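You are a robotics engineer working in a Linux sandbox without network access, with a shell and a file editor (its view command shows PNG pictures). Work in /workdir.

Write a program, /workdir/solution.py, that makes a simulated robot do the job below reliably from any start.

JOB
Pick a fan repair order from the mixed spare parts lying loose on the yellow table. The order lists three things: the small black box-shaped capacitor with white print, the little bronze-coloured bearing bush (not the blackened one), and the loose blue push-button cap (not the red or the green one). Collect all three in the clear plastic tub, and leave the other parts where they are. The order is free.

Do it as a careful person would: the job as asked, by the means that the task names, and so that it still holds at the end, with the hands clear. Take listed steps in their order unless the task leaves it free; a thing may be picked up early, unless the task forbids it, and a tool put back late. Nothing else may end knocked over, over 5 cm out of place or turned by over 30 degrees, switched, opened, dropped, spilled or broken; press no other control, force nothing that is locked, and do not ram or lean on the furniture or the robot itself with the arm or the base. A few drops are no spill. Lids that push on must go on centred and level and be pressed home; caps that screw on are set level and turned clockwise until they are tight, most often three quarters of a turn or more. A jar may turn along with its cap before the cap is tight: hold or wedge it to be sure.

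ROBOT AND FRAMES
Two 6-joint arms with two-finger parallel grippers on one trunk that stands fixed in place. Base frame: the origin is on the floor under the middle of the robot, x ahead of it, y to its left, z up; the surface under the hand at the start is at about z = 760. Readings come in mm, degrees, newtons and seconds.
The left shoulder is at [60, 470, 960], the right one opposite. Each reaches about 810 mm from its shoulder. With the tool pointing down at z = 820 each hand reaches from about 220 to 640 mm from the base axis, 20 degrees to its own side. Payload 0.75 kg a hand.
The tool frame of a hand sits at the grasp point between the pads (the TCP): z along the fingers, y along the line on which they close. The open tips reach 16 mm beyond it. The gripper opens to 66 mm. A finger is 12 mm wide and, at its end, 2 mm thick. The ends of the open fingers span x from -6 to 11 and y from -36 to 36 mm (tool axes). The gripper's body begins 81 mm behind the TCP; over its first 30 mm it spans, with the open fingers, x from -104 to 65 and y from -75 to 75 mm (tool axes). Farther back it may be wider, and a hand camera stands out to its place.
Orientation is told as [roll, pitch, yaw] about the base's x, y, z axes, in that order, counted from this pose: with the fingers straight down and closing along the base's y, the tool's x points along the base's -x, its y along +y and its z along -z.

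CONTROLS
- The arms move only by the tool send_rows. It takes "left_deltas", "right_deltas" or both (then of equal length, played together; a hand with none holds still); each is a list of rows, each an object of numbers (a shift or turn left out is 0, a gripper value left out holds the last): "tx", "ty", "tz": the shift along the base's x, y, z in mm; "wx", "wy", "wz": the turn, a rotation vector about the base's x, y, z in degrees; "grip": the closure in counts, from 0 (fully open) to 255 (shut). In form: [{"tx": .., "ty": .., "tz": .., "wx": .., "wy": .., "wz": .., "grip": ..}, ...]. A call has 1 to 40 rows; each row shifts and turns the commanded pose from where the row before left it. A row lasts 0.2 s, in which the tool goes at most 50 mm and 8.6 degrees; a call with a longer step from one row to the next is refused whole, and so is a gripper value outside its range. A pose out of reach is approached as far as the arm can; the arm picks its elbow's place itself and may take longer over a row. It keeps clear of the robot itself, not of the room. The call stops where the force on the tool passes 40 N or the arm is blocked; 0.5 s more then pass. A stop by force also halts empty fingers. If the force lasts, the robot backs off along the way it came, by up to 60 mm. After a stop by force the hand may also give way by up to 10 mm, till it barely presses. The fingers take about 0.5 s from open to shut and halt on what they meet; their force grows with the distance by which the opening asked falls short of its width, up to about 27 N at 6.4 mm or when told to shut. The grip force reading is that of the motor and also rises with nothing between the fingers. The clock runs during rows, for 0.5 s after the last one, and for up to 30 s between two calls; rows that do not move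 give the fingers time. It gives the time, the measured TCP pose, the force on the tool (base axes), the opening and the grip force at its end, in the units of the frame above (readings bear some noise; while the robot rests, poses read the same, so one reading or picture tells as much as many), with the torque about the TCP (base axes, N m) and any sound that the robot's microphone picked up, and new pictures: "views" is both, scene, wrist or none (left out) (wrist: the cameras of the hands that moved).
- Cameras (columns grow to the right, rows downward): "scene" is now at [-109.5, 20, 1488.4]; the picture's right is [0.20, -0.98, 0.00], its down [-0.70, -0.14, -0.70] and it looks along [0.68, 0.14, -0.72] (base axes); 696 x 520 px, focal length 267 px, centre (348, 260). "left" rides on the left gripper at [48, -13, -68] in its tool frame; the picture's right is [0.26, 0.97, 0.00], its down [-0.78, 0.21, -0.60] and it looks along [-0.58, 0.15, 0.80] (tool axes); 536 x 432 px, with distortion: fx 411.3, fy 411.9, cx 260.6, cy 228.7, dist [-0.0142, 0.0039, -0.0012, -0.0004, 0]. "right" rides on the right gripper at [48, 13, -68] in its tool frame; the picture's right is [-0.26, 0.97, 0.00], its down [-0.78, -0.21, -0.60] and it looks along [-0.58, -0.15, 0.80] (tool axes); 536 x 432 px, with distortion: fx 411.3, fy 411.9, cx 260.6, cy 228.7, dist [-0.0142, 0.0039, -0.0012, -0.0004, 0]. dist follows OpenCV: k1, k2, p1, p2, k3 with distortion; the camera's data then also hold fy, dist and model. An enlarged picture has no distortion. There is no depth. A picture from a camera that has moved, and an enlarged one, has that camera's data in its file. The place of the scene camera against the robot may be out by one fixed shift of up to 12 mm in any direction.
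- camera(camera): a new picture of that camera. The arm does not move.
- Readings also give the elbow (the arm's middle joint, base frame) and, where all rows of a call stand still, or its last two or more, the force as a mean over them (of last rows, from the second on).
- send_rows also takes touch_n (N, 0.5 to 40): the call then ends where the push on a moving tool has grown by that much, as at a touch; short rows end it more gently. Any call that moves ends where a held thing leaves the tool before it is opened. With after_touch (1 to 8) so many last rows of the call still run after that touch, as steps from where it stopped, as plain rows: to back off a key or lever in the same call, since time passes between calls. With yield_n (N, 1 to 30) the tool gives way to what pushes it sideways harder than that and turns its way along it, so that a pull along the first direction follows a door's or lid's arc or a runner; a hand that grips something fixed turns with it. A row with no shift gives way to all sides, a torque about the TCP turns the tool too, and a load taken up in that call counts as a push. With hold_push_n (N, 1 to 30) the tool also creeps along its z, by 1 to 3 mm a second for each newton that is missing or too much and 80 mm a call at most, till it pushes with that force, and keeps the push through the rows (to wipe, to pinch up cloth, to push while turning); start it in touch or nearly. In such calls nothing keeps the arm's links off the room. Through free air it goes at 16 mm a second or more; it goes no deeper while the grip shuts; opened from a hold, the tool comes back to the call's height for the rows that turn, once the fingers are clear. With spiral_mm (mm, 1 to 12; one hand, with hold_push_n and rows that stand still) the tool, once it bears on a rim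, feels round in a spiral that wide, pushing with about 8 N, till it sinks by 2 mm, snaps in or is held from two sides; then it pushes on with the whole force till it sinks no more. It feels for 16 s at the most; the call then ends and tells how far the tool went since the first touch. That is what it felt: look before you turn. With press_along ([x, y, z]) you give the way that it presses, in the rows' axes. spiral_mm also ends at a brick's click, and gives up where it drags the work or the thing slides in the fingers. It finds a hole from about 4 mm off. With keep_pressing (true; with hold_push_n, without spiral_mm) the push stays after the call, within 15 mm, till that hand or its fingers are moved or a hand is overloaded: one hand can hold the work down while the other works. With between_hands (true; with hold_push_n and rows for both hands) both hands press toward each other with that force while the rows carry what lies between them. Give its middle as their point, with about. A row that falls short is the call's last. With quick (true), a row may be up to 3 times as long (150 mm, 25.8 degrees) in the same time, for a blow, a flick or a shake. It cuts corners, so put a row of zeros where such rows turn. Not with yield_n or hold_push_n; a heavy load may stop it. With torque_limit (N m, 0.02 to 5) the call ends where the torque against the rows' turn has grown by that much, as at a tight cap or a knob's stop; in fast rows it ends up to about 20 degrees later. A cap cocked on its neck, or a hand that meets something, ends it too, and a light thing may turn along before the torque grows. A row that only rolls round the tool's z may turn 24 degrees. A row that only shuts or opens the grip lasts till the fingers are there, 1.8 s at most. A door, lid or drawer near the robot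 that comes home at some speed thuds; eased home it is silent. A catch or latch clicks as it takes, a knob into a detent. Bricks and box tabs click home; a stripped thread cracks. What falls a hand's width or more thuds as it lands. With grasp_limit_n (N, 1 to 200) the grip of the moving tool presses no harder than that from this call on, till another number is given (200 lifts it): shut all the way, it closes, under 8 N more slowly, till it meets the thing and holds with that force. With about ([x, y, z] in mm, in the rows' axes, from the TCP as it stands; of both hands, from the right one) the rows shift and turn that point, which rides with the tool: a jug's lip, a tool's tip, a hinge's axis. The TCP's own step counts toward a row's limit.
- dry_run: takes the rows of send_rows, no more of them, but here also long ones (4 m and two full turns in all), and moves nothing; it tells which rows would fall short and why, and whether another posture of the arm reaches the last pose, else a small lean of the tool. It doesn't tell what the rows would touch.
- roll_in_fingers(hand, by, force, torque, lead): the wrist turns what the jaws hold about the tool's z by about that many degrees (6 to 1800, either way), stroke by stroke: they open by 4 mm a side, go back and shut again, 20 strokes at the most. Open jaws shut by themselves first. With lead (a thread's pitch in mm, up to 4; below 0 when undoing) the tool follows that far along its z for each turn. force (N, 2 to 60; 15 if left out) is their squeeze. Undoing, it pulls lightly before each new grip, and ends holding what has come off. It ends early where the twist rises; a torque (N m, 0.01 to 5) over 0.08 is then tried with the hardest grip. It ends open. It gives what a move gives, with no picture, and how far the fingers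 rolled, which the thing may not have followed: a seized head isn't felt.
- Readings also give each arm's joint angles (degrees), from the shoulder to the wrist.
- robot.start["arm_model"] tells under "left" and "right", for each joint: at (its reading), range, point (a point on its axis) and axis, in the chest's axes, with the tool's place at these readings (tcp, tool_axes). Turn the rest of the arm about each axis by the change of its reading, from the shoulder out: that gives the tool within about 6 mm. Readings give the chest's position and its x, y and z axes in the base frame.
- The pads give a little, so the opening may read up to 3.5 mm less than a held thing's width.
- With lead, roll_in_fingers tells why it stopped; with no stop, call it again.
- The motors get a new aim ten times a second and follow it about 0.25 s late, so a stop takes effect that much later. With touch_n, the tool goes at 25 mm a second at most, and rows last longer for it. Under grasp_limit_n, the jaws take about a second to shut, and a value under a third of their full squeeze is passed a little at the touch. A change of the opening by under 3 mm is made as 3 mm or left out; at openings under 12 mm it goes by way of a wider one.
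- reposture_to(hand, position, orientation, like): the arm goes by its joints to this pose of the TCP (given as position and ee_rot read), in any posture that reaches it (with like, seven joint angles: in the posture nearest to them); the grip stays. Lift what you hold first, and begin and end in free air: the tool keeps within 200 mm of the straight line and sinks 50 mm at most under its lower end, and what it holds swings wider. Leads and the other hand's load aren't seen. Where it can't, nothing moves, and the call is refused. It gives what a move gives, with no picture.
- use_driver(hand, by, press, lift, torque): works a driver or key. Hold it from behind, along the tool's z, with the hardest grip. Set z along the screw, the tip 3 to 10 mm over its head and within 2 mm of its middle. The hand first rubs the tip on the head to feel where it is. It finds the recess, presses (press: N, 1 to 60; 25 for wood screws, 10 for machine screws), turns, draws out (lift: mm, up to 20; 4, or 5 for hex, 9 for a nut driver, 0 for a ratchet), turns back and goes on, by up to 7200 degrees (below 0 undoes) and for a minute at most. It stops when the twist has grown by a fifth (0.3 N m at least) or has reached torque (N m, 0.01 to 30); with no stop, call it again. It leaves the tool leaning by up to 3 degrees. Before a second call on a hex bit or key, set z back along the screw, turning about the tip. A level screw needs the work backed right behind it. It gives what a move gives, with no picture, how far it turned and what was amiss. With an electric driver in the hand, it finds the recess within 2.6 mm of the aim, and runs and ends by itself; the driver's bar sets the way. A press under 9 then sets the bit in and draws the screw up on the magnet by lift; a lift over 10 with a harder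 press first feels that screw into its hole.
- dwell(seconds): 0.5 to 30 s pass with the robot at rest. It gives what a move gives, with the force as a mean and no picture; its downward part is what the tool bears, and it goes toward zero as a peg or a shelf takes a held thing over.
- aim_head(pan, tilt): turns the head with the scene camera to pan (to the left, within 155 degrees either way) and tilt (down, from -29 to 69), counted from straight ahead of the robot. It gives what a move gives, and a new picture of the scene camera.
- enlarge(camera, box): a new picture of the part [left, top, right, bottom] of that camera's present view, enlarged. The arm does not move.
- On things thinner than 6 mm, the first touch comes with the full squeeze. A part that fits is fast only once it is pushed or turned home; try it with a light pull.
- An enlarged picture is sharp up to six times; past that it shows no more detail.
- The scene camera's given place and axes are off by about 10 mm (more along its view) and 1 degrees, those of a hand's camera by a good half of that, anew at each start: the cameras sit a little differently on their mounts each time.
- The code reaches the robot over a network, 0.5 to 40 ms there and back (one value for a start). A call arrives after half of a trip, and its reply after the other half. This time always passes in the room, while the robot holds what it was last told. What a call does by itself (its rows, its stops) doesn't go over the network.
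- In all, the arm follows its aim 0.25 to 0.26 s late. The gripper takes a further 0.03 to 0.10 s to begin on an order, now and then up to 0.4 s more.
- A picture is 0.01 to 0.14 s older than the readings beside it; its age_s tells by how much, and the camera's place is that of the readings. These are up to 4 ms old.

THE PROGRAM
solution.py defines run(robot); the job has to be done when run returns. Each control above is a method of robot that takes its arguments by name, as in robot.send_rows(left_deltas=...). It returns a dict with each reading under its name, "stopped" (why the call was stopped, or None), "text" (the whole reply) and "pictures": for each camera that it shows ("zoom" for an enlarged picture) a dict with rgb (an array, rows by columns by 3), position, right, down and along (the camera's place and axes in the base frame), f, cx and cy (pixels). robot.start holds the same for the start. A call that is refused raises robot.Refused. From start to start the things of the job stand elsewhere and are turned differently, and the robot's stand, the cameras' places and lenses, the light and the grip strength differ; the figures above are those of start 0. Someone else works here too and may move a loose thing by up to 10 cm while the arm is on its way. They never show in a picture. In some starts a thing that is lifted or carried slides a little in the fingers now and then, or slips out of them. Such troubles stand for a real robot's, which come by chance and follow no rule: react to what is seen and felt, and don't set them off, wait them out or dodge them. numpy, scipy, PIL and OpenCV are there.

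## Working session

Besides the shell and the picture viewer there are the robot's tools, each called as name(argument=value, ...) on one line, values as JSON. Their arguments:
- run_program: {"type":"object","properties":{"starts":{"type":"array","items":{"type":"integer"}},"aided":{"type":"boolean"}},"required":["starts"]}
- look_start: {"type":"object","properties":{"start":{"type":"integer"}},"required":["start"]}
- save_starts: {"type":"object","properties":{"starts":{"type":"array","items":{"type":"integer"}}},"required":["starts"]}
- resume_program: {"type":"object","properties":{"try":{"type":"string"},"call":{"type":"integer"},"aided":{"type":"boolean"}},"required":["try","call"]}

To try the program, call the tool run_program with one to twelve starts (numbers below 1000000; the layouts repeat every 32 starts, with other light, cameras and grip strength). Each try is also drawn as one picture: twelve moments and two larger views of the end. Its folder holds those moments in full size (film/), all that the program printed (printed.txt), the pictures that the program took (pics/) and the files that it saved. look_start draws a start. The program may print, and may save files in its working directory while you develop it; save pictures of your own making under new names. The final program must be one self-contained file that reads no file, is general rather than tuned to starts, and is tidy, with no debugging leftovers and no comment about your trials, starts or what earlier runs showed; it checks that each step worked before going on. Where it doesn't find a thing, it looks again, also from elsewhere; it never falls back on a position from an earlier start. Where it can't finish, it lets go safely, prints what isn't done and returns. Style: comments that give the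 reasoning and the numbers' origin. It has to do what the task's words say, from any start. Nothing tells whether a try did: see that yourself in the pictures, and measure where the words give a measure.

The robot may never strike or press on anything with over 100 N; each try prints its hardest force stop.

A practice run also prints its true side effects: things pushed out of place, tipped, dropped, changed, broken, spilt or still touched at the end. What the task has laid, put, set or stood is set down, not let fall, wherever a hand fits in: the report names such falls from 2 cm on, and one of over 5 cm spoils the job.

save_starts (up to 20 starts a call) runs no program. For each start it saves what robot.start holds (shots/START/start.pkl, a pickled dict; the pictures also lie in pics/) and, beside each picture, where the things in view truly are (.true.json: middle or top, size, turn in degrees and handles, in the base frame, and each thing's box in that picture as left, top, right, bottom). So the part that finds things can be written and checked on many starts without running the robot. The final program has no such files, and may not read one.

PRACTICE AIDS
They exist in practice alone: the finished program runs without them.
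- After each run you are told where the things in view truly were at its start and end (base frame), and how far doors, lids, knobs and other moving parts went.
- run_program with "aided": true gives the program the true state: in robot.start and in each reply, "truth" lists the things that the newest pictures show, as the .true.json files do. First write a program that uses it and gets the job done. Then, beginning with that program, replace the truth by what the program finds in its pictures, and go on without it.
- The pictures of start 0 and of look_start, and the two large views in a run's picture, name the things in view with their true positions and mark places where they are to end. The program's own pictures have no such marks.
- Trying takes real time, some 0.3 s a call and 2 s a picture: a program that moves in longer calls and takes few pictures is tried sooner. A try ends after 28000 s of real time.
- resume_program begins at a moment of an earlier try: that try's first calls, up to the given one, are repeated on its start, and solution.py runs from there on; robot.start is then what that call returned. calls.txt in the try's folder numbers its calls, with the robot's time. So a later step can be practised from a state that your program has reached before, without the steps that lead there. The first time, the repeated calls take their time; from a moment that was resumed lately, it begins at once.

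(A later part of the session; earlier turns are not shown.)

View /workdir/tmp/m.png

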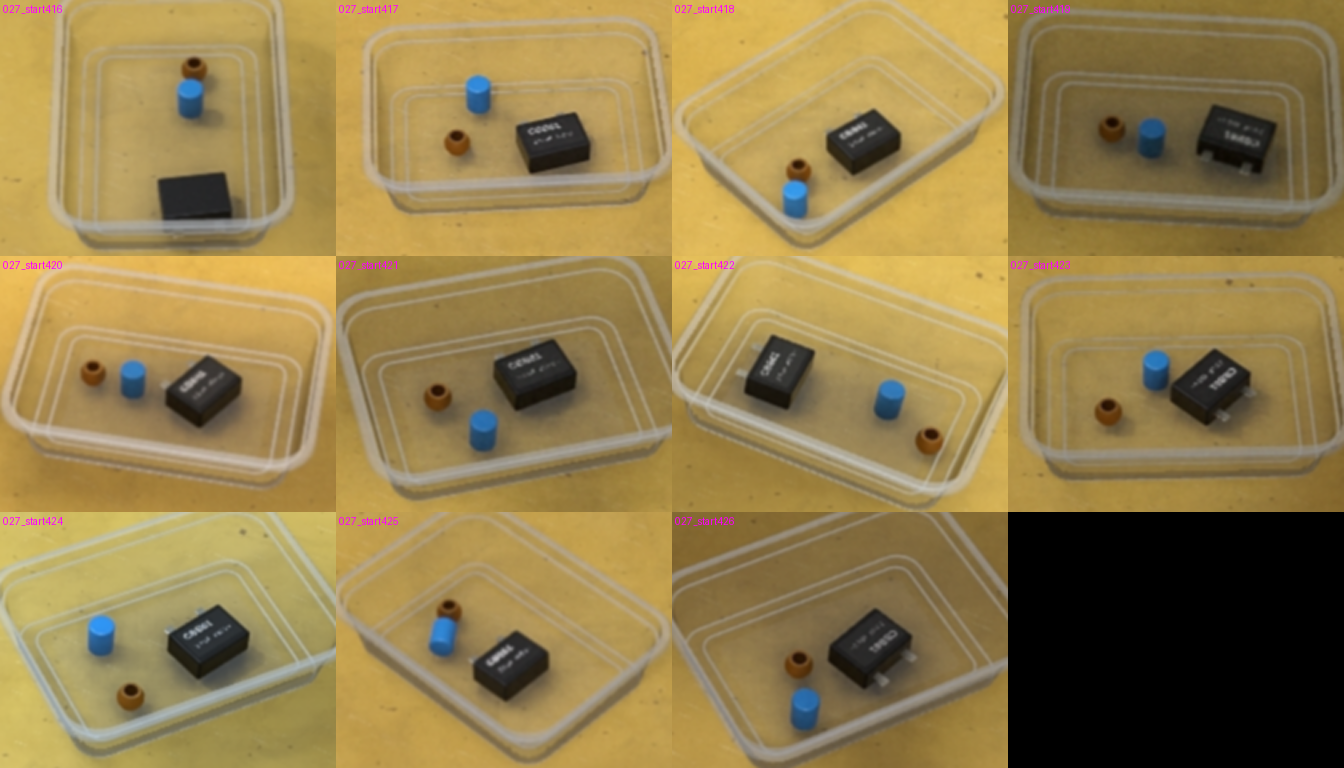

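run_program(starts=[427,428,429,430,431,432,433,434,435,436,437])

```text
start 427: the program ran to its end; ended at 246 s after 242 calls; force stops 0; side effects: none; picture: runs/028_start427/film.png
truly, at the start (base frame, mm): run capacitor middle [494.0, -147.0, 767.0], turned -172.0 degrees; parts tub middle [508.0, -10.0, 780.0], turned 40.0 degrees; bronze bearing bush middle [357.0, 192.0, 765.0], turned 43.0 degrees; spare key cap middle [310.0, 180.0, 769.0], turned 25.0 degrees; blackened worn bush middle [375.0, 230.0, 765.0], turned -90.0 degrees; guard nut middle [530.0, 250.0, 766.0], turned -90.0 degrees; spare key cap middle [355.0, -70.0, 769.0], turned -90.0 degrees; spare key cap middle [495.0, -190.0, 769.0], turned -90.0 degrees; left table drawer middle [490.0, 215.0, 658.0], slid to 0.0 (shut 0.0, open 340.0); spinner knob middle [490.0, -300.0, 773.0], turned -90.0 degrees; socket switch middle [645.0, 422.0, 794.0], turned to -12.0 degrees (shut -12.0, open 12.0)
truly, at the end (base frame, mm): run capacitor middle [511.0, 88.0, 771.0], turned -133.0 degrees; parts tub middle [531.0, 64.0, 780.0], turned 41.0 degrees; bronze bearing bush middle [561.0, 32.0, 769.0], turned -27.0 degrees; spare key cap middle [545.0, 43.0, 773.0], turned 31.0 degrees; blackened worn bush middle [375.0, 230.0, 765.0], turned -90.0 degrees; spinner knob middle [490.0, -300.0, 773.0], turned -90.0 degrees; guard nut middle [530.0, 250.0, 766.0], turned -90.0 degrees; spare key cap middle [495.0, -190.0, 769.0], turned -90.0 degrees; socket switch middle [645.0, 422.0, 794.0], turned to -12.0 degrees (shut -12.0, open 12.0); right table drawer middle [490.0, -330.0, 658.0], slid to 0.0 (shut 0.0, open 340.0); spare key cap middle [355.0,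 -70.0, 769.0], turned -90.0 degrees; left table drawer middle [490.0, 215.0, 658.0], slid to 0.0 (shut 0.0, open 340.0); ring clasp middle [685.0, -505.0, 764.0], turned to 50.0 degrees (shut 0.0, open 70.0)
truly, parts that move: left table drawer slides from 0 (shut) to 340 (open) mm: 0 at the start, 0 to 0 on the way, 0 at the end; socket switch turns from -12 (shut) to 12 (open) degrees: -12 at the start, -12 to -12 on the way, -12 at the end; right table drawer slides from 0 (shut) to 340 (open) mm: 0 at the start, 0 to 0 on the way, 0 at the end; ring clasp turns from 0 (shut) to 70 (open) degrees: 50 at the start, 50 to 50 on the way, 50 at the end; motor shaft turns from 0 (shut) to 360 (open) degrees: 0 at the start, 0 to 0 on the way, 0 at the end; tilt knob turns from -180 (shut) to 90 (open) degrees: -0 at the start, -0 to -0 on the way, -0 at the end; high speed button slides from 0 (shut) to 7 (open) mm: -0 at the start, -0 to -0 on the way, -0 at the end; medium speed button slides from 0 (shut) to 7 (open) mm: -0 at the start, -0 to -0 on the way, -0 at the end
Looking again: the tub is not where it was
All three parts are in the tub.

start 428: the program ran to its end; ended at 202 s after 223 calls; force stops 0; side effects: none; picture: runs/028_start428/film.png
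truly, at the start (base frame, mm): run capacitor middle [312.0, -425.0, 767.0], turned 114.0 degrees; parts tub middle [458.0, -170.0, 780.0], turned 169.0 degrees; bronze bearing bush middle [342.0, 118.0, 765.0], turned -30.0 degrees; spare key cap middle [334.0, -56.0, 769.0], turned -26.0 degrees; blackened worn bush middle [325.0, 80.0, 765.0], turned -90.0 degrees; spare key cap middle [305.0, -220.0, 769.0], turned -90.0 degrees; guard nut middle [480.0, 100.0, 766.0], turned -90.0 degrees; spare key cap middle [445.0, -340.0, 769.0], turned -90.0 degrees; spinner knob middle [440.0, -450.0, 773.0], turned -90.0 degrees; left table drawer middle [440.0, 65.0, 658.0], slid to 0.0 (shut 0.0, open 340.0)
truly, at the end (base frame, mm): run capacitor middle [466.0, -190.0, 771.0], turned 100.0 degrees; parts tub middle [461.0, -167.0, 780.0], turned 169.0 degrees; bronze bearing bush middle [483.0, -135.0, 769.0], turned -34.0 degrees; spare key cap middle [448.0, -141.0, 773.0], turned -66.0 degrees; spinner knob middle [440.0, -450.0, 773.0], turned -90.0 degrees; spare key cap middle [445.0, -340.0, 769.0], turned -90.0 degrees; spare key cap middle [305.0, -220.0, 769.0], turned -90.0 degrees; socket switch middle [595.0, 272.0, 794.0], turned to -12.0 degrees (shut -12.0, open 12.0); right table drawer middle [440.0, -480.0, 658.0], slid to 0.0 (shut 0.0, open 340.0); blackened worn bush middle [325.0, 80.0, 765.0], turned -90.0 degrees; guard nut middle [480.0, 100.0, 766.0], turned -90.0 degrees
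truly, parts that move: left table drawer slides from 0 (shut) to 340 (open) mm: 0 at the start, 0 to 0 on the way, 0 at the end; socket switch turns from -12 (shut) to 12 (open) degrees: -12 at the start, -12 to -12 on the way, -12 at the end; right table drawer slides from 0 (shut) to 340 (open) mm: 0 at the start, 0 to 0 on the way, 0 at the end; ring clasp turns from 0 (shut) to 70 (open) degrees: 50 at the start, 50 to 50 on the way, 50 at the end; tilt knob turns from -180 (shut) to 90 (open) degrees: -0 at the start, -0 to -0 on the way, -0 at the end; motor shaft turns from 0 (shut) to 360 (open) degrees: 0 at the start, 0 to 0 on the way, 0 at the end
Looking again: the capacitor is not where it was
All three parts are in the tub.

start 429: the program ran to its end; ended at 238 s after 245 calls; force stops 0; side effects: none; picture: runs/028_start429/film.png
truly, at the start (base frame, mm): run capacitor middle [348.0, -159.0, 767.0], turned 147.0 degrees; parts tub middle [530.0, 40.0, 780.0], turned 37.0 degrees; spare key cap middle [300.0, 10.0, 769.0], turned 148.0 degrees; spare key cap middle [355.0, -70.0, 769.0], turned -90.0 degrees; blackened worn bush middle [375.0, 230.0, 765.0], turned -90.0 degrees; spare key cap middle [495.0, -190.0, 769.0], turned -90.0 degrees; spinner knob middle [490.0, -300.0, 773.0], turned -90.0 degrees; guard nut middle [530.0, 250.0, 766.0], turned -90.0 degrees; left table drawer middle [490.0, 215.0, 658.0], slid to 0.0 (shut 0.0, open 340.0); right table drawer middle [490.0, -330.0, 658.0], slid to 0.0 (shut 0.0, open 340.0)
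truly, at the end (base frame, mm): run capacitor middle [506.0, 61.0, 771.0], turned 23.0 degrees; parts tub middle [532.0, 37.0, 780.0], turned 37.0 degrees; bronze bearing bush middle [559.0, 13.0, 769.0], turned -1.0 degrees; spare key cap middle [537.0, 0.0, 773.0], turned 144.0 degrees; blackened worn bush middle [375.0, 230.0, 765.0], turned -90.0 degrees; spinner knob middle [490.0, -300.0, 773.0], turned -90.0 degrees; guard nut middle [530.0, 250.0, 766.0], turned -90.0 degrees; spare key cap middle [495.0, -190.0, 769.0], turned -90.0 degrees; socket switch middle [645.0, 422.0, 794.0], turned to -12.0 degrees (shut -12.0, open 12.0); right table drawer middle [490.0, -330.0, 658.0], slid to 0.0 (shut 0.0, open 340.0); left table drawer middle [490.0, 215.0, 658.0], slid to 0.0 (shut 0.0, open 340.0); ring clasp middle [685.0, -505.0, 764.0], turned to 50.0 degrees (shut 0.0, open 70.0)
truly, parts that move: left table drawer slides from 0 (shut) to 340 (open) mm: 0 at the start, 0 to 0 on the way, 0 at the end; right table drawer slides from 0 (shut) to 340 (open) mm: 0 at the start, 0 to 0 on the way, 0 at the end; socket switch turns from -12 (shut) to 12 (open) degrees: -12 at the start, -12 to -12 on the way, -12 at the end; ring clasp turns from 0 (shut) to 70 (open) degrees: 50 at the start, 50 to 50 on the way, 50 at the end; fan motor turns from -15 (shut) to 23 (open) degrees: 20.2 at the start, 20.2 to 20.2 on the way, 20.2 at the end; motor shaft turns from 0 (shut) to 360 (open) degrees: 0 at the start, 0 to 0 on the way, 0 at the end
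All three parts are in the tub.

start 430: the program ran to its end; ended at 167 s after 171 calls; force stops 0; side effects: none; picture: runs/028_start430/film.png
truly, at the start (base frame, mm): run capacitor middle [324.0, -175.0, 767.0], turned -151.0 degrees; parts tub middle [482.0, -18.0, 780.0], turned -73.0 degrees; bronze bearing bush middle [479.0, 105.0, 765.0], turned -65.0 degrees; spare key cap middle [299.0, 95.0, 769.0], turned 159.0 degrees; blackened worn bush middle [325.0, 180.0, 765.0], turned -90.0 degrees; spare key cap middle [305.0, -120.0, 769.0], turned -90.0 degrees; guard nut middle [480.0, 200.0, 766.0], turned -90.0 degrees; spare key cap middle [445.0, -240.0, 769.0], turned -90.0 degrees; spinner knob middle [440.0, -350.0, 773.0], turned -90.0 degrees; left table drawer middle [440.0, 165.0, 658.0], slid to 0.0 (shut 0.0, open 340.0); socket switch middle [595.0, 372.0, 794.0], turned to -12.0 degrees (shut -12.0, open 12.0)
truly, at the end (base frame, mm): run capacitor middle [441.0, -30.0, 771.0], turned 114.0 degrees; parts tub middle [484.0, -18.0, 780.0], turned -73.0 degrees; bronze bearing bush middle [507.0, -4.0, 769.0], turned -95.0 degrees; spare key cap middle [485.0, -8.0, 773.0], turned 117.0 degrees; spinner knob middle [440.0, -350.0, 773.0], turned -90.0 degrees; spare key cap middle [445.0, -240.0, 769.0], turned -90.0 degrees; blackened worn bush middle [325.0, 180.0, 765.0], turned -90.0 degrees; socket switch middle [595.0, 372.0, 794.0], turned to -12.0 degrees (shut -12.0, open 12.0); guard nut middle [480.0, 200.0, 766.0], turned -90.0 degrees; right table drawer middle [440.0, -380.0, 658.0], slid to 0.0 (shut 0.0, open 340.0); spare key cap middle [305.0, -120.0, 769.0], turned -90.0 degrees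; ring clasp middle [635.0, -555.0, 764.0], turned to 50.0 degrees (shut 0.0, open 70.0); left table drawer middle [440.0, 165.0, 658.0], slid to 0.0 (shut 0.0, open 340.0)
truly, parts that move: left table drawer slides from 0 (shut) to 340 (open) mm: 0 at the start, 0 to 0 on the way, 0 at the end; socket switch turns from -12 (shut) to 12 (open) degrees: -12 at the start, -12 to -12 on the way, -12 at the end; right table drawer slides from 0 (shut) to 340 (open) mm: 0 at the start, 0 to 0 on the way, 0 at the end; ring clasp turns from 0 (shut) to 70 (open) degrees: 50 at the start, 50 to 50 on the way, 50 at the end; tilt knob turns from -180 (shut) to 90 (open) degrees: -0 at the start, -0 to -0 on the way, -0 at the end; motor shaft turns from 0 (shut) to 360 (open) degrees: 0 at the start, 0 to 0 on the way, 0 at the end
All three parts are in the tub.

start 431: the program ran to its end; ended at 194 s after 193 calls; force stops 0; side effects: none; picture: runs/028_start431/film.png
truly, at the start (base frame, mm): run capacitor middle [352.0, -335.0, 767.0], turned -141.0 degrees; parts tub middle [457.0, -100.0, 780.0], turned 6.0 degrees; bronze bearing bush middle [424.0, 72.0, 765.0], turned 86.0 degrees; spare key cap middle [366.0, -13.0, 769.0], turned 178.0 degrees; spare key cap middle [395.0, -290.0, 769.0], turned -90.0 degrees; spinner knob middle [390.0, -400.0, 773.0], turned -90.0 degrees; blackened worn bush middle [275.0, 130.0, 765.0], turned -90.0 degrees; guard nut middle [430.0, 150.0, 766.0], turned -90.0 degrees; spare key cap middle [255.0, -170.0, 769.0], turned -90.0 degrees; microfibre towel middle [743.0, -327.0, 773.0], its own corners [[776.0, -341.0, 763.0], [552.0, -379.0, 764.0], [774.0, -258.0, 790.0], [929.0, -295.0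, 774.0]], 56% lying open; motor shaft middle [813.0, -220.0, 889.0], turned to 0.0 degrees (shut 0.0, open 360.0); screwdriver middle [810.0, -327.0, 784.0], turned -92.0 degrees; socket switch middle [544.0, 322.0, 794.0], turned to -12.0 degrees (shut -12.0, open 12.0); motor cover middle [836.0, -206.0, 859.0], turned -173.0 degrees
truly, at the end (base frame, mm): run capacitor middle [484.0, -119.0, 771.0], turned -75.0 degrees; parts tub middle [460.0, -97.0, 780.0], turned 6.0 degrees; bronze bearing bush middle [440.0, -77.0, 769.0], turned 50.0 degrees; spare key cap middle [439.0, -121.0, 773.0], turned 62.0 degrees; spinner knob middle [390.0, -400.0, 773.0], turned -90.0 degrees; spare key cap middle [395.0, -290.0, 769.0], turned -90.0 degrees; socket switch middle [544.0, 322.0, 794.0], turned to -12.0 degrees (shut -12.0, open 12.0); spare key cap middle [255.0, -170.0, 769.0], turned -90.0 degrees; guard nut middle [430.0, 150.0, 766.0], turned -90.0 degrees; blackened worn bush middle [275.0, 130.0, 765.0], turned -90.0 degrees; ring clasp middle [585.0, -605.0, 764.0], turned to 50.0 degrees (shut 0.0, open 70.0)
truly, parts that move: motor shaft turns from 0 (shut) to 360 (open) degrees: 0 at the start, 0 to 0 on the way, 0 at the end; socket switch turns from -12 (shut) to 12 (open) degrees: -12 at the start, -12 to -12 on the way, -12 at the end; ring clasp turns from 0 (shut) to 70 (open) degrees: 50 at the start, 50 to 50 on the way, 50 at the end; tilt knob turns from -180 (shut) to 90 (open) degrees: -0 at the start, -0 to -0 on the way, -0 at the end; fan motor turns from -15 (shut) to 23 (open) degrees: 20.2 at the start, 20.2 to 20.2 on the way, 20.2 at the end; high speed button slides from 0 (shut) to 7 (open) mm: -0 at the start, -0 to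 -0 on the way, -0 at the end; medium speed button slides from 0 (shut) to 7 (open) mm: -0 at the start, -0 to -0 on the way, -0 at the end; low speed button slides from 0 (shut) to 7 (open) mm: -0 at the start, -0 to -0 on the way, -0 at the end
All three parts are in the tub.

start 432: the program ran to its end; ended at 175 s after 179 calls; force stops 0; side effects: none; picture: runs/028_start432/film.png
truly, at the start (base frame, mm): run capacitor middle [450.0, -151.0, 767.0], turned 36.0 degrees; parts tub middle [531.0, -13.0, 780.0], turned 164.0 degrees; bronze bearing bush middle [471.0, 196.0, 765.0], turned 40.0 degrees; spare key cap middle [399.0, 113.0, 769.0], turned 113.0 degrees; spare key cap middle [355.0, -20.0, 769.0], turned -90.0 degrees; blackened worn bush middle [375.0, 280.0, 765.0], turned -90.0 degrees; spare key cap middle [495.0, -140.0, 769.0], turned -90.0 degrees; guard nut middle [530.0, 300.0, 766.0], turned -90.0 degrees; spinner knob middle [490.0, -250.0, 773.0], turned -90.0 degrees; left table drawer middle [490.0, 265.0, 658.0], slid to 0.0 (shut 0.0, open 340.0)
truly, at the end (base frame, mm): run capacitor middle [523.0, -55.0, 771.0], turned 69.0 degrees; parts tub middle [538.0, -17.0, 780.0], turned 164.0 degrees; bronze bearing bush middle [546.0, 6.0, 769.0], turned 53.0 degrees; spare key cap middle [531.0, 22.0, 773.0], turned 141.0 degrees; blackened worn bush middle [375.0, 280.0, 765.0], turned -90.0 degrees; spinner knob middle [490.0, -250.0, 773.0], turned -90.0 degrees; guard nut middle [530.0, 300.0, 766.0], turned -90.0 degrees; socket switch middle [645.0, 472.0, 794.0], turned to -12.0 degrees (shut -12.0, open 12.0); right table drawer middle [490.0, -280.0, 658.0], slid to 0.0 (shut 0.0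, open 340.0); left table drawer middle [490.0, 265.0, 658.0], slid to 0.0 (shut 0.0, open 340.0); ring clasp middle [685.0, -455.0, 764.0], turned to 50.0 degrees (shut 0.0, open 70.0); spare key cap middle [355.0, -20.0, 769.0], turned -90.0 degrees
truly, parts that move: left table drawer slides from 0 (shut) to 340 (open) mm: 0 at the start, 0 to 0 on the way, 0 at the end; socket switch turns from -12 (shut) to 12 (open) degrees: -12 at the start, -12 to -12 on the way, -12 at the end; right table drawer slides from 0 (shut) to 340 (open) mm: 0 at the start, 0 to 0 on the way, 0 at the end; ring clasp turns from 0 (shut) to 70 (open) degrees: 50 at the start, 50 to 50 on the way, 50 at the end; tilt knob turns from -180 (shut) to 90 (open) degrees: -0 at the start, -0 to -0 on the way, -0 at the end; high speed button slides from 0 (shut) to 7 (open) mm: -0 at the start, -0 to -0 on the way, -0 at the end; fan motor turns from -15 (shut) to 23 (open) degrees: 20.2 at the start, 20.2 to 20.2 on the way, 20.2 at the end; motor shaft turns from 0 (shut) to 360 (open) degrees: 0 at the start, 0 to 0 on the way, 0 at the end
All three parts are in the tub.

start 433: the program ran to its end; ended at 173 s after 179 calls; force stops 0; side effects: none; picture: runs/028_start433/film.png
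truly, at the start (base frame, mm): run capacitor middle [359.0, -184.0, 767.0], turned 108.0 degrees; parts tub middle [510.0, 6.0, 780.0], turned -5.0 degrees; bronze bearing bush middle [386.0, 153.0, 765.0], turned 116.0 degrees; spare key cap middle [276.0, 106.0, 769.0], turned 154.0 degrees; spare key cap middle [305.0, -20.0, 769.0], turned -90.0 degrees; spare key cap middle [445.0, -140.0, 769.0], turned -90.0 degrees; spinner knob middle [440.0, -250.0, 773.0], turned -90.0 degrees; blackened worn bush middle [325.0, 280.0, 765.0], turned -90.0 degrees; right table drawer middle [440.0, -280.0, 658.0], slid to 0.0 (shut 0.0, open 340.0); guard nut middle [480.0, 300.0, 766.0], turned -90.0 degrees
truly, at the end (base frame, mm): run capacitor middle [509.0, -43.0, 771.0], turned 166.0 degrees; parts tub middle [513.0, -1.0, 780.0], turned -4.0 degrees; bronze bearing bush middle [503.0, 28.0, 769.0], turned 136.0 degrees; spare key cap middle [514.0, 11.0, 773.0], turned 168.0 degrees; blackened worn bush middle [325.0, 280.0, 765.0], turned -90.0 degrees; spinner knob middle [440.0, -250.0, 773.0], turned -90.0 degrees; guard nut middle [480.0, 300.0, 766.0], turned -90.0 degrees; socket switch middle [595.0, 472.0, 794.0], turned to -12.0 degrees (shut -12.0, open 12.0); spare key cap middle [445.0, -140.0, 769.0], turned -90.0 degrees; right table drawer middle [440.0, -280.0, 658.0], slid to 0.0 (shut 0.0, open 340.0); left table drawer middle [440.0, 265.0, 658.0], slid to 0.0 (shut 0.0, open 340.0); ring clasp middle [635.0, -455.0, 764.0], turned to 50.0 degrees (shut 0.0, open 70.0); spare key cap middle [305.0, -20.0, 769.0], turned -90.0 degrees
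truly, parts that move: right table drawer slides from 0 (shut) to 340 (open) mm: 0 at the start, 0 to 0 on the way, 0 at the end; socket switch turns from -12 (shut) to 12 (open) degrees: -12 at the start, -12 to -12 on the way, -12 at the end; left table drawer slides from 0 (shut) to 340 (open) mm: 0 at the start, 0 to 0 on the way, 0 at the end; ring clasp turns from 0 (shut) to 70 (open) degrees: 50 at the start, 50 to 50 on the way, 50 at the end; motor shaft turns from 0 (shut) to 360 (open) degrees: 0 at the start, 0 to 0 on the way, 0 at the end; tilt knob turns from -180 (shut) to 90 (open) degrees: -0 at the start, -0 to -0 on the way, -0 at the end; fan motor turns from -15 (shut) to 23 (open) degrees: 20.2 at the start, 20.2 to 20.2 on the way, 20.2 at the end
All three parts are in the tub.

start 434: the program ran to its end; ended at 189 s after 196 calls; force stops 0; side effects: none; picture: runs/028_start434/film.png
truly, at the start (base frame, mm): run capacitor middle [256.0, -86.0, 767.0], turned -14.0 degrees; parts tub middle [467.0, 17.0, 780.0], turned 170.0 degrees; bronze bearing bush middle [453.0, 151.0, 765.0], turned 165.0 degrees; spare key cap middle [346.0, 113.0, 769.0], turned -178.0 degrees; spare key cap middle [305.0, -20.0, 769.0], turned -90.0 degrees; spare key cap middle [445.0, -140.0, 769.0], turned -90.0 degrees; blackened worn bush middle [325.0, 280.0, 765.0], turned -90.0 degrees; guard nut middle [480.0, 300.0, 766.0], turned -90.0 degrees; spinner knob middle [440.0, -250.0, 773.0], turned -90.0 degrees; left table drawer middle [440.0, 265.0, 658.0], slid to 0.0 (shut 0.0, open 340.0); socket switch middle [594.0, 472.0, 794.0], turned to -12.0 degrees (shut -12.0, open 12.0); right table drawer middle [440.0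, -280.0, 658.0], slid to 0.0 (shut 0.0, open 340.0)
truly, at the end (base frame, mm): run capacitor middle [464.0, -20.0, 771.0], turned -16.0 degrees; parts tub middle [468.0, 11.0, 780.0], turned 170.0 degrees; bronze bearing bush middle [453.0, 43.0, 769.0], turned -145.0 degrees; spare key cap middle [494.0, 34.0, 773.0], turned -147.0 degrees; blackened worn bush middle [325.0, 280.0, 765.0], turned -90.0 degrees; spinner knob middle [440.0, -250.0, 773.0], turned -90.0 degrees; guard nut middle [480.0, 300.0, 766.0], turned -90.0 degrees; socket switch middle [594.0, 472.0, 794.0], turned to -12.0 degrees (shut -12.0, open 12.0); spare key cap middle [445.0, -140.0, 769.0], turned -90.0 degrees; right table drawer middle [440.0, -280.0, 658.0], slid to 0.0 (shut 0.0, open 340.0); left table drawer middle [440.0, 265.0, 658.0], slid to 0.0 (shut 0.0, open 340.0); ring clasp middle [635.0, -455.0, 764.0], turned to 50.0 degrees (shut 0.0, open 70.0); spare key cap middle [305.0, -20.0, 769.0], turned -90.0 degrees
truly, parts that move: left table drawer slides from 0 (shut) to 340 (open) mm: 0 at the start, 0 to 0 on the way, 0 at the end; socket switch turns from -12 (shut) to 12 (open) degrees: -12 at the start, -12 to -12 on the way, -12 at the end; right table drawer slides from 0 (shut) to 340 (open) mm: 0 at the start, 0 to 0 on the way, 0 at the end; ring clasp turns from 0 (shut) to 70 (open) degrees: 50 at the start, 50 to 50 on the way, 50 at the end; motor shaft turns from 0 (shut) to 360 (open) degrees: 0 at the start, 0 to 0 on the way, 0 at the end; fan motor turns from -15 (shut) to 23 (open) degrees: 20.2 at the start, 20.2 to 20.2 on the way, 20.2 at the end
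Looking again: the capacitor is not where it was
All three parts are in the tub.

start 435: the program ran to its end; ended at 194 s after 206 calls; force stops 0; side effects: none; picture: runs/028_start435/film.png
truly, at the start (base frame, mm): run capacitor middle [310.0, -164.0, 767.0], turned -1.0 degrees; parts tub middle [525.0, -167.0, 780.0], turned -75.0 degrees; bronze bearing bush middle [459.0, 69.0, 765.0], turned -125.0 degrees; spare key cap middle [327.0, 57.0, 769.0], turned 49.0 degrees; blackened worn bush middle [375.0, 130.0, 765.0], turned -90.0 degrees; spare key cap middle [355.0, -170.0, 769.0], turned -90.0 degrees; guard nut middle [530.0, 150.0, 766.0], turned -90.0 degrees; spare key cap middle [495.0, -290.0, 769.0], turned -90.0 degrees; spinner knob middle [490.0, -400.0, 773.0], turned -90.0 degrees; left table drawer middle [490.0, 115.0, 658.0], slid to 0.0 (shut 0.0, open 340.0)
truly, at the end (base frame, mm): run capacitor middle [497.0, -171.0, 771.0], turned -85.0 degrees; parts tub middle [527.0, -167.0, 780.0], turned -74.0 degrees; bronze bearing bush middle [577.0, -165.0, 769.0], turned -173.0 degrees; spare key cap middle [542.0, -157.0, 773.0], turned 10.0 degrees; spinner knob middle [490.0, -400.0, 773.0], turned -90.0 degrees; spare key cap middle [495.0, -290.0, 769.0], turned -90.0 degrees; spare key cap middle [355.0, -170.0, 769.0], turned -90.0 degrees; blackened worn bush middle [375.0, 130.0, 765.0], turned -90.0 degrees; socket switch middle [645.0, 322.0, 794.0], turned to -12.0 degrees (shut -12.0, open 12.0); right table drawer middle [490.0, -430.0, 658.0], slid to 0.0 (shut 0.0, open 340.0); guard nut middle [530.0, 150.0, 766.0], turned -90.0 degrees
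truly, parts that move: left table drawer slides from 0 (shut) to 340 (open) mm: 0 at the start, 0 to 0 on the way, 0 at the end; socket switch turns from -12 (shut) to 12 (open) degrees: -12 at the start, -12 to -12 on the way, -12 at the end; right table drawer slides from 0 (shut) to 340 (open) mm: 0 at the start, 0 to 0 on the way, 0 at the end; motor shaft turns from 0 (shut) to 360 (open) degrees: 0 at the start, 0 to 0 on the way, 0 at the end; tilt knob turns from -180 (shut) to 90 (open) degrees: -0 at the start, -0 to -0 on the way, -0 at the end
Looking again: the capacitor is not where it was
All three parts are in the tub.

start 436: the program ran to its end; ended at 217 s after 222 calls; force stops 0; side effects: none; picture: runs/028_start436/film.png
truly, at the start (base frame, mm): run capacitor middle [310.0, -459.0, 767.0], turned 30.0 degrees; parts tub middle [474.0, -173.0, 780.0], turned -117.0 degrees; bronze bearing bush middle [353.0, 121.0, 765.0], turned -66.0 degrees; spare key cap middle [329.0, 35.0, 769.0], turned 152.0 degrees; spare key cap middle [445.0, -340.0, 769.0], turned -90.0 degrees; blackened worn bush middle [325.0, 80.0, 765.0], turned -90.0 degrees; spinner knob middle [440.0, -450.0, 773.0], turned -90.0 degrees; spare key cap middle [305.0, -220.0, 769.0], turned -90.0 degrees; guard nut middle [480.0, 100.0, 766.0], turned -90.0 degrees; right table drawer middle [440.0, -480.0, 658.0], slid to 0.0 (shut 0.0, open 340.0); left table drawer middle [440.0, 65.0, 658.0], slid to 0.0 (shut 0.0, open 340.0)
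truly, at the end (base frame, mm): run capacitor middle [453.0, -176.0, 771.0], turned 126.0 degrees; parts tub middle [475.0, -173.0, 780.0], turned -116.0 degrees; bronze bearing bush middle [516.0, -173.0, 769.0], turned -114.0 degrees; spare key cap middle [493.0, -187.0, 771.0], turned 124.0 degrees; spinner knob middle [440.0, -450.0, 773.0], turned -90.0 degrees; spare key cap middle [445.0, -340.0, 769.0], turned -90.0 degrees; spare key cap middle [305.0, -220.0, 769.0], turned -90.0 degrees; socket switch middle [595.0, 272.0, 794.0], turned to -12.0 degrees (shut -12.0, open 12.0); right table drawer middle [440.0, -480.0, 658.0], slid to 0.0 (shut 0.0, open 340.0); blackened worn bush middle [325.0, 80.0, 765.0], turned -90.0 degrees; guard nut middle [480.0, 100.0, 766.0], turned -90.0 degrees
truly, parts that move: right table drawer slides from 0 (shut) to 340 (open) mm: 0 at the start, 0 to 0 on the way, 0 at the end; left table drawer slides from 0 (shut) to 340 (open) mm: 0 at the start, 0 to 0 on the way, 0 at the end; socket switch turns from -12 (shut) to 12 (open) degrees: -12 at the start, -12 to -12 on the way, -12 at the end; ring clasp turns from 0 (shut) to 70 (open) degrees: 50 at the start, 50 to 50 on the way, 50 at the end; tilt knob turns from -180 (shut) to 90 (open) degrees: -0 at the start, -0 to -0 on the way, -0 at the end; motor shaft turns from 0 (shut) to 360 (open) degrees: 0 at the start, 0 to 0 on the way, 0 at the end
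Looking again: stopped in row 5 (right hand): the held thing left the tool; the commanded pose is now the measured one
All three parts are in the tub.

start 437: the program ran to its end; ended at 226 s after 232 calls; force stops 0; side effects: none; picture: runs/028_start437/film.png
truly, at the start (base frame, mm): run capacitor middle [395.0, -152.0, 767.0], turned -49.0 degrees; parts tub middle [498.0, 45.0, 780.0], turned 10.0 degrees; bronze bearing bush middle [344.0, 158.0, 765.0], turned 27.0 degrees; spare key cap middle [364.0, 62.0, 769.0], turned -56.0 degrees; spare key cap middle [305.0, -20.0, 769.0], turned -90.0 degrees; spare key cap middle [445.0, -140.0, 769.0], turned -90.0 degrees; spinner knob middle [440.0, -250.0, 773.0], turned -90.0 degrees; blackened worn bush middle [325.0, 280.0, 765.0], turned -90.0 degrees; guard nut middle [480.0, 300.0, 766.0], turned -90.0 degrees; right table drawer middle [440.0, -280.0, 658.0], slid to 0.0 (shut 0.0, open 340.0)
truly, at the end (base frame, mm): run capacitor middle [501.0, 80.0, 771.0], turned -64.0 degrees; parts tub middle [502.0, 41.0, 780.0], turned 10.0 degrees; bronze bearing bush middle [519.0, 13.0, 769.0], turned 5.0 degrees; spare key cap middle [516.0, 38.0, 773.0], turned -66.0 degrees; blackened worn bush middle [325.0, 280.0, 765.0], turned -90.0 degrees; spinner knob middle [440.0, -250.0, 773.0], turned -90.0 degrees; guard nut middle [480.0, 300.0, 766.0], turned -90.0 degrees; socket switch middle [594.0, 472.0, 794.0], turned to -12.0 degrees (shut -12.0, open 12.0); spare key cap middle [445.0, -140.0, 769.0], turned -90.0 degrees; right table drawer middle [440.0, -280.0, 658.0], slid to 0.0 (shut 0.0, open 340.0); left table drawer middle [440.0, 265.0, 658.0],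 slid to 0.0 (shut 0.0, open 340.0); ring clasp middle [635.0, -455.0, 764.0], turned to 50.0 degrees (shut 0.0, open 70.0); spare key cap middle [305.0, -20.0, 769.0], turned -90.0 degrees
truly, parts that move: right table drawer slides from 0 (shut) to 340 (open) mm: 0 at the start, 0 to 0 on the way, 0 at the end; socket switch turns from -12 (shut) to 12 (open) degrees: -12 at the start, -12 to -12 on the way, -12 at the end; left table drawer slides from 0 (shut) to 340 (open) mm: 0 at the start, 0 to 0 on the way, 0 at the end; ring clasp turns from 0 (shut) to 70 (open) degrees: 50 at the start, 50 to 50 on the way, 50 at the end; tilt knob turns from -180 (shut) to 90 (open) degrees: -0 at the start, -0 to -0 on the way, -0 at the end; motor shaft turns from 0 (shut) to 360 (open) degrees: 0 at the start, 0 to 0 on the way, 0 at the end; fan motor turns from -15 (shut) to 23 (open) degrees: 20.2 at the start, 20.2 to 20.2 on the way, 20.2 at the end
All three parts are in the tub.
```

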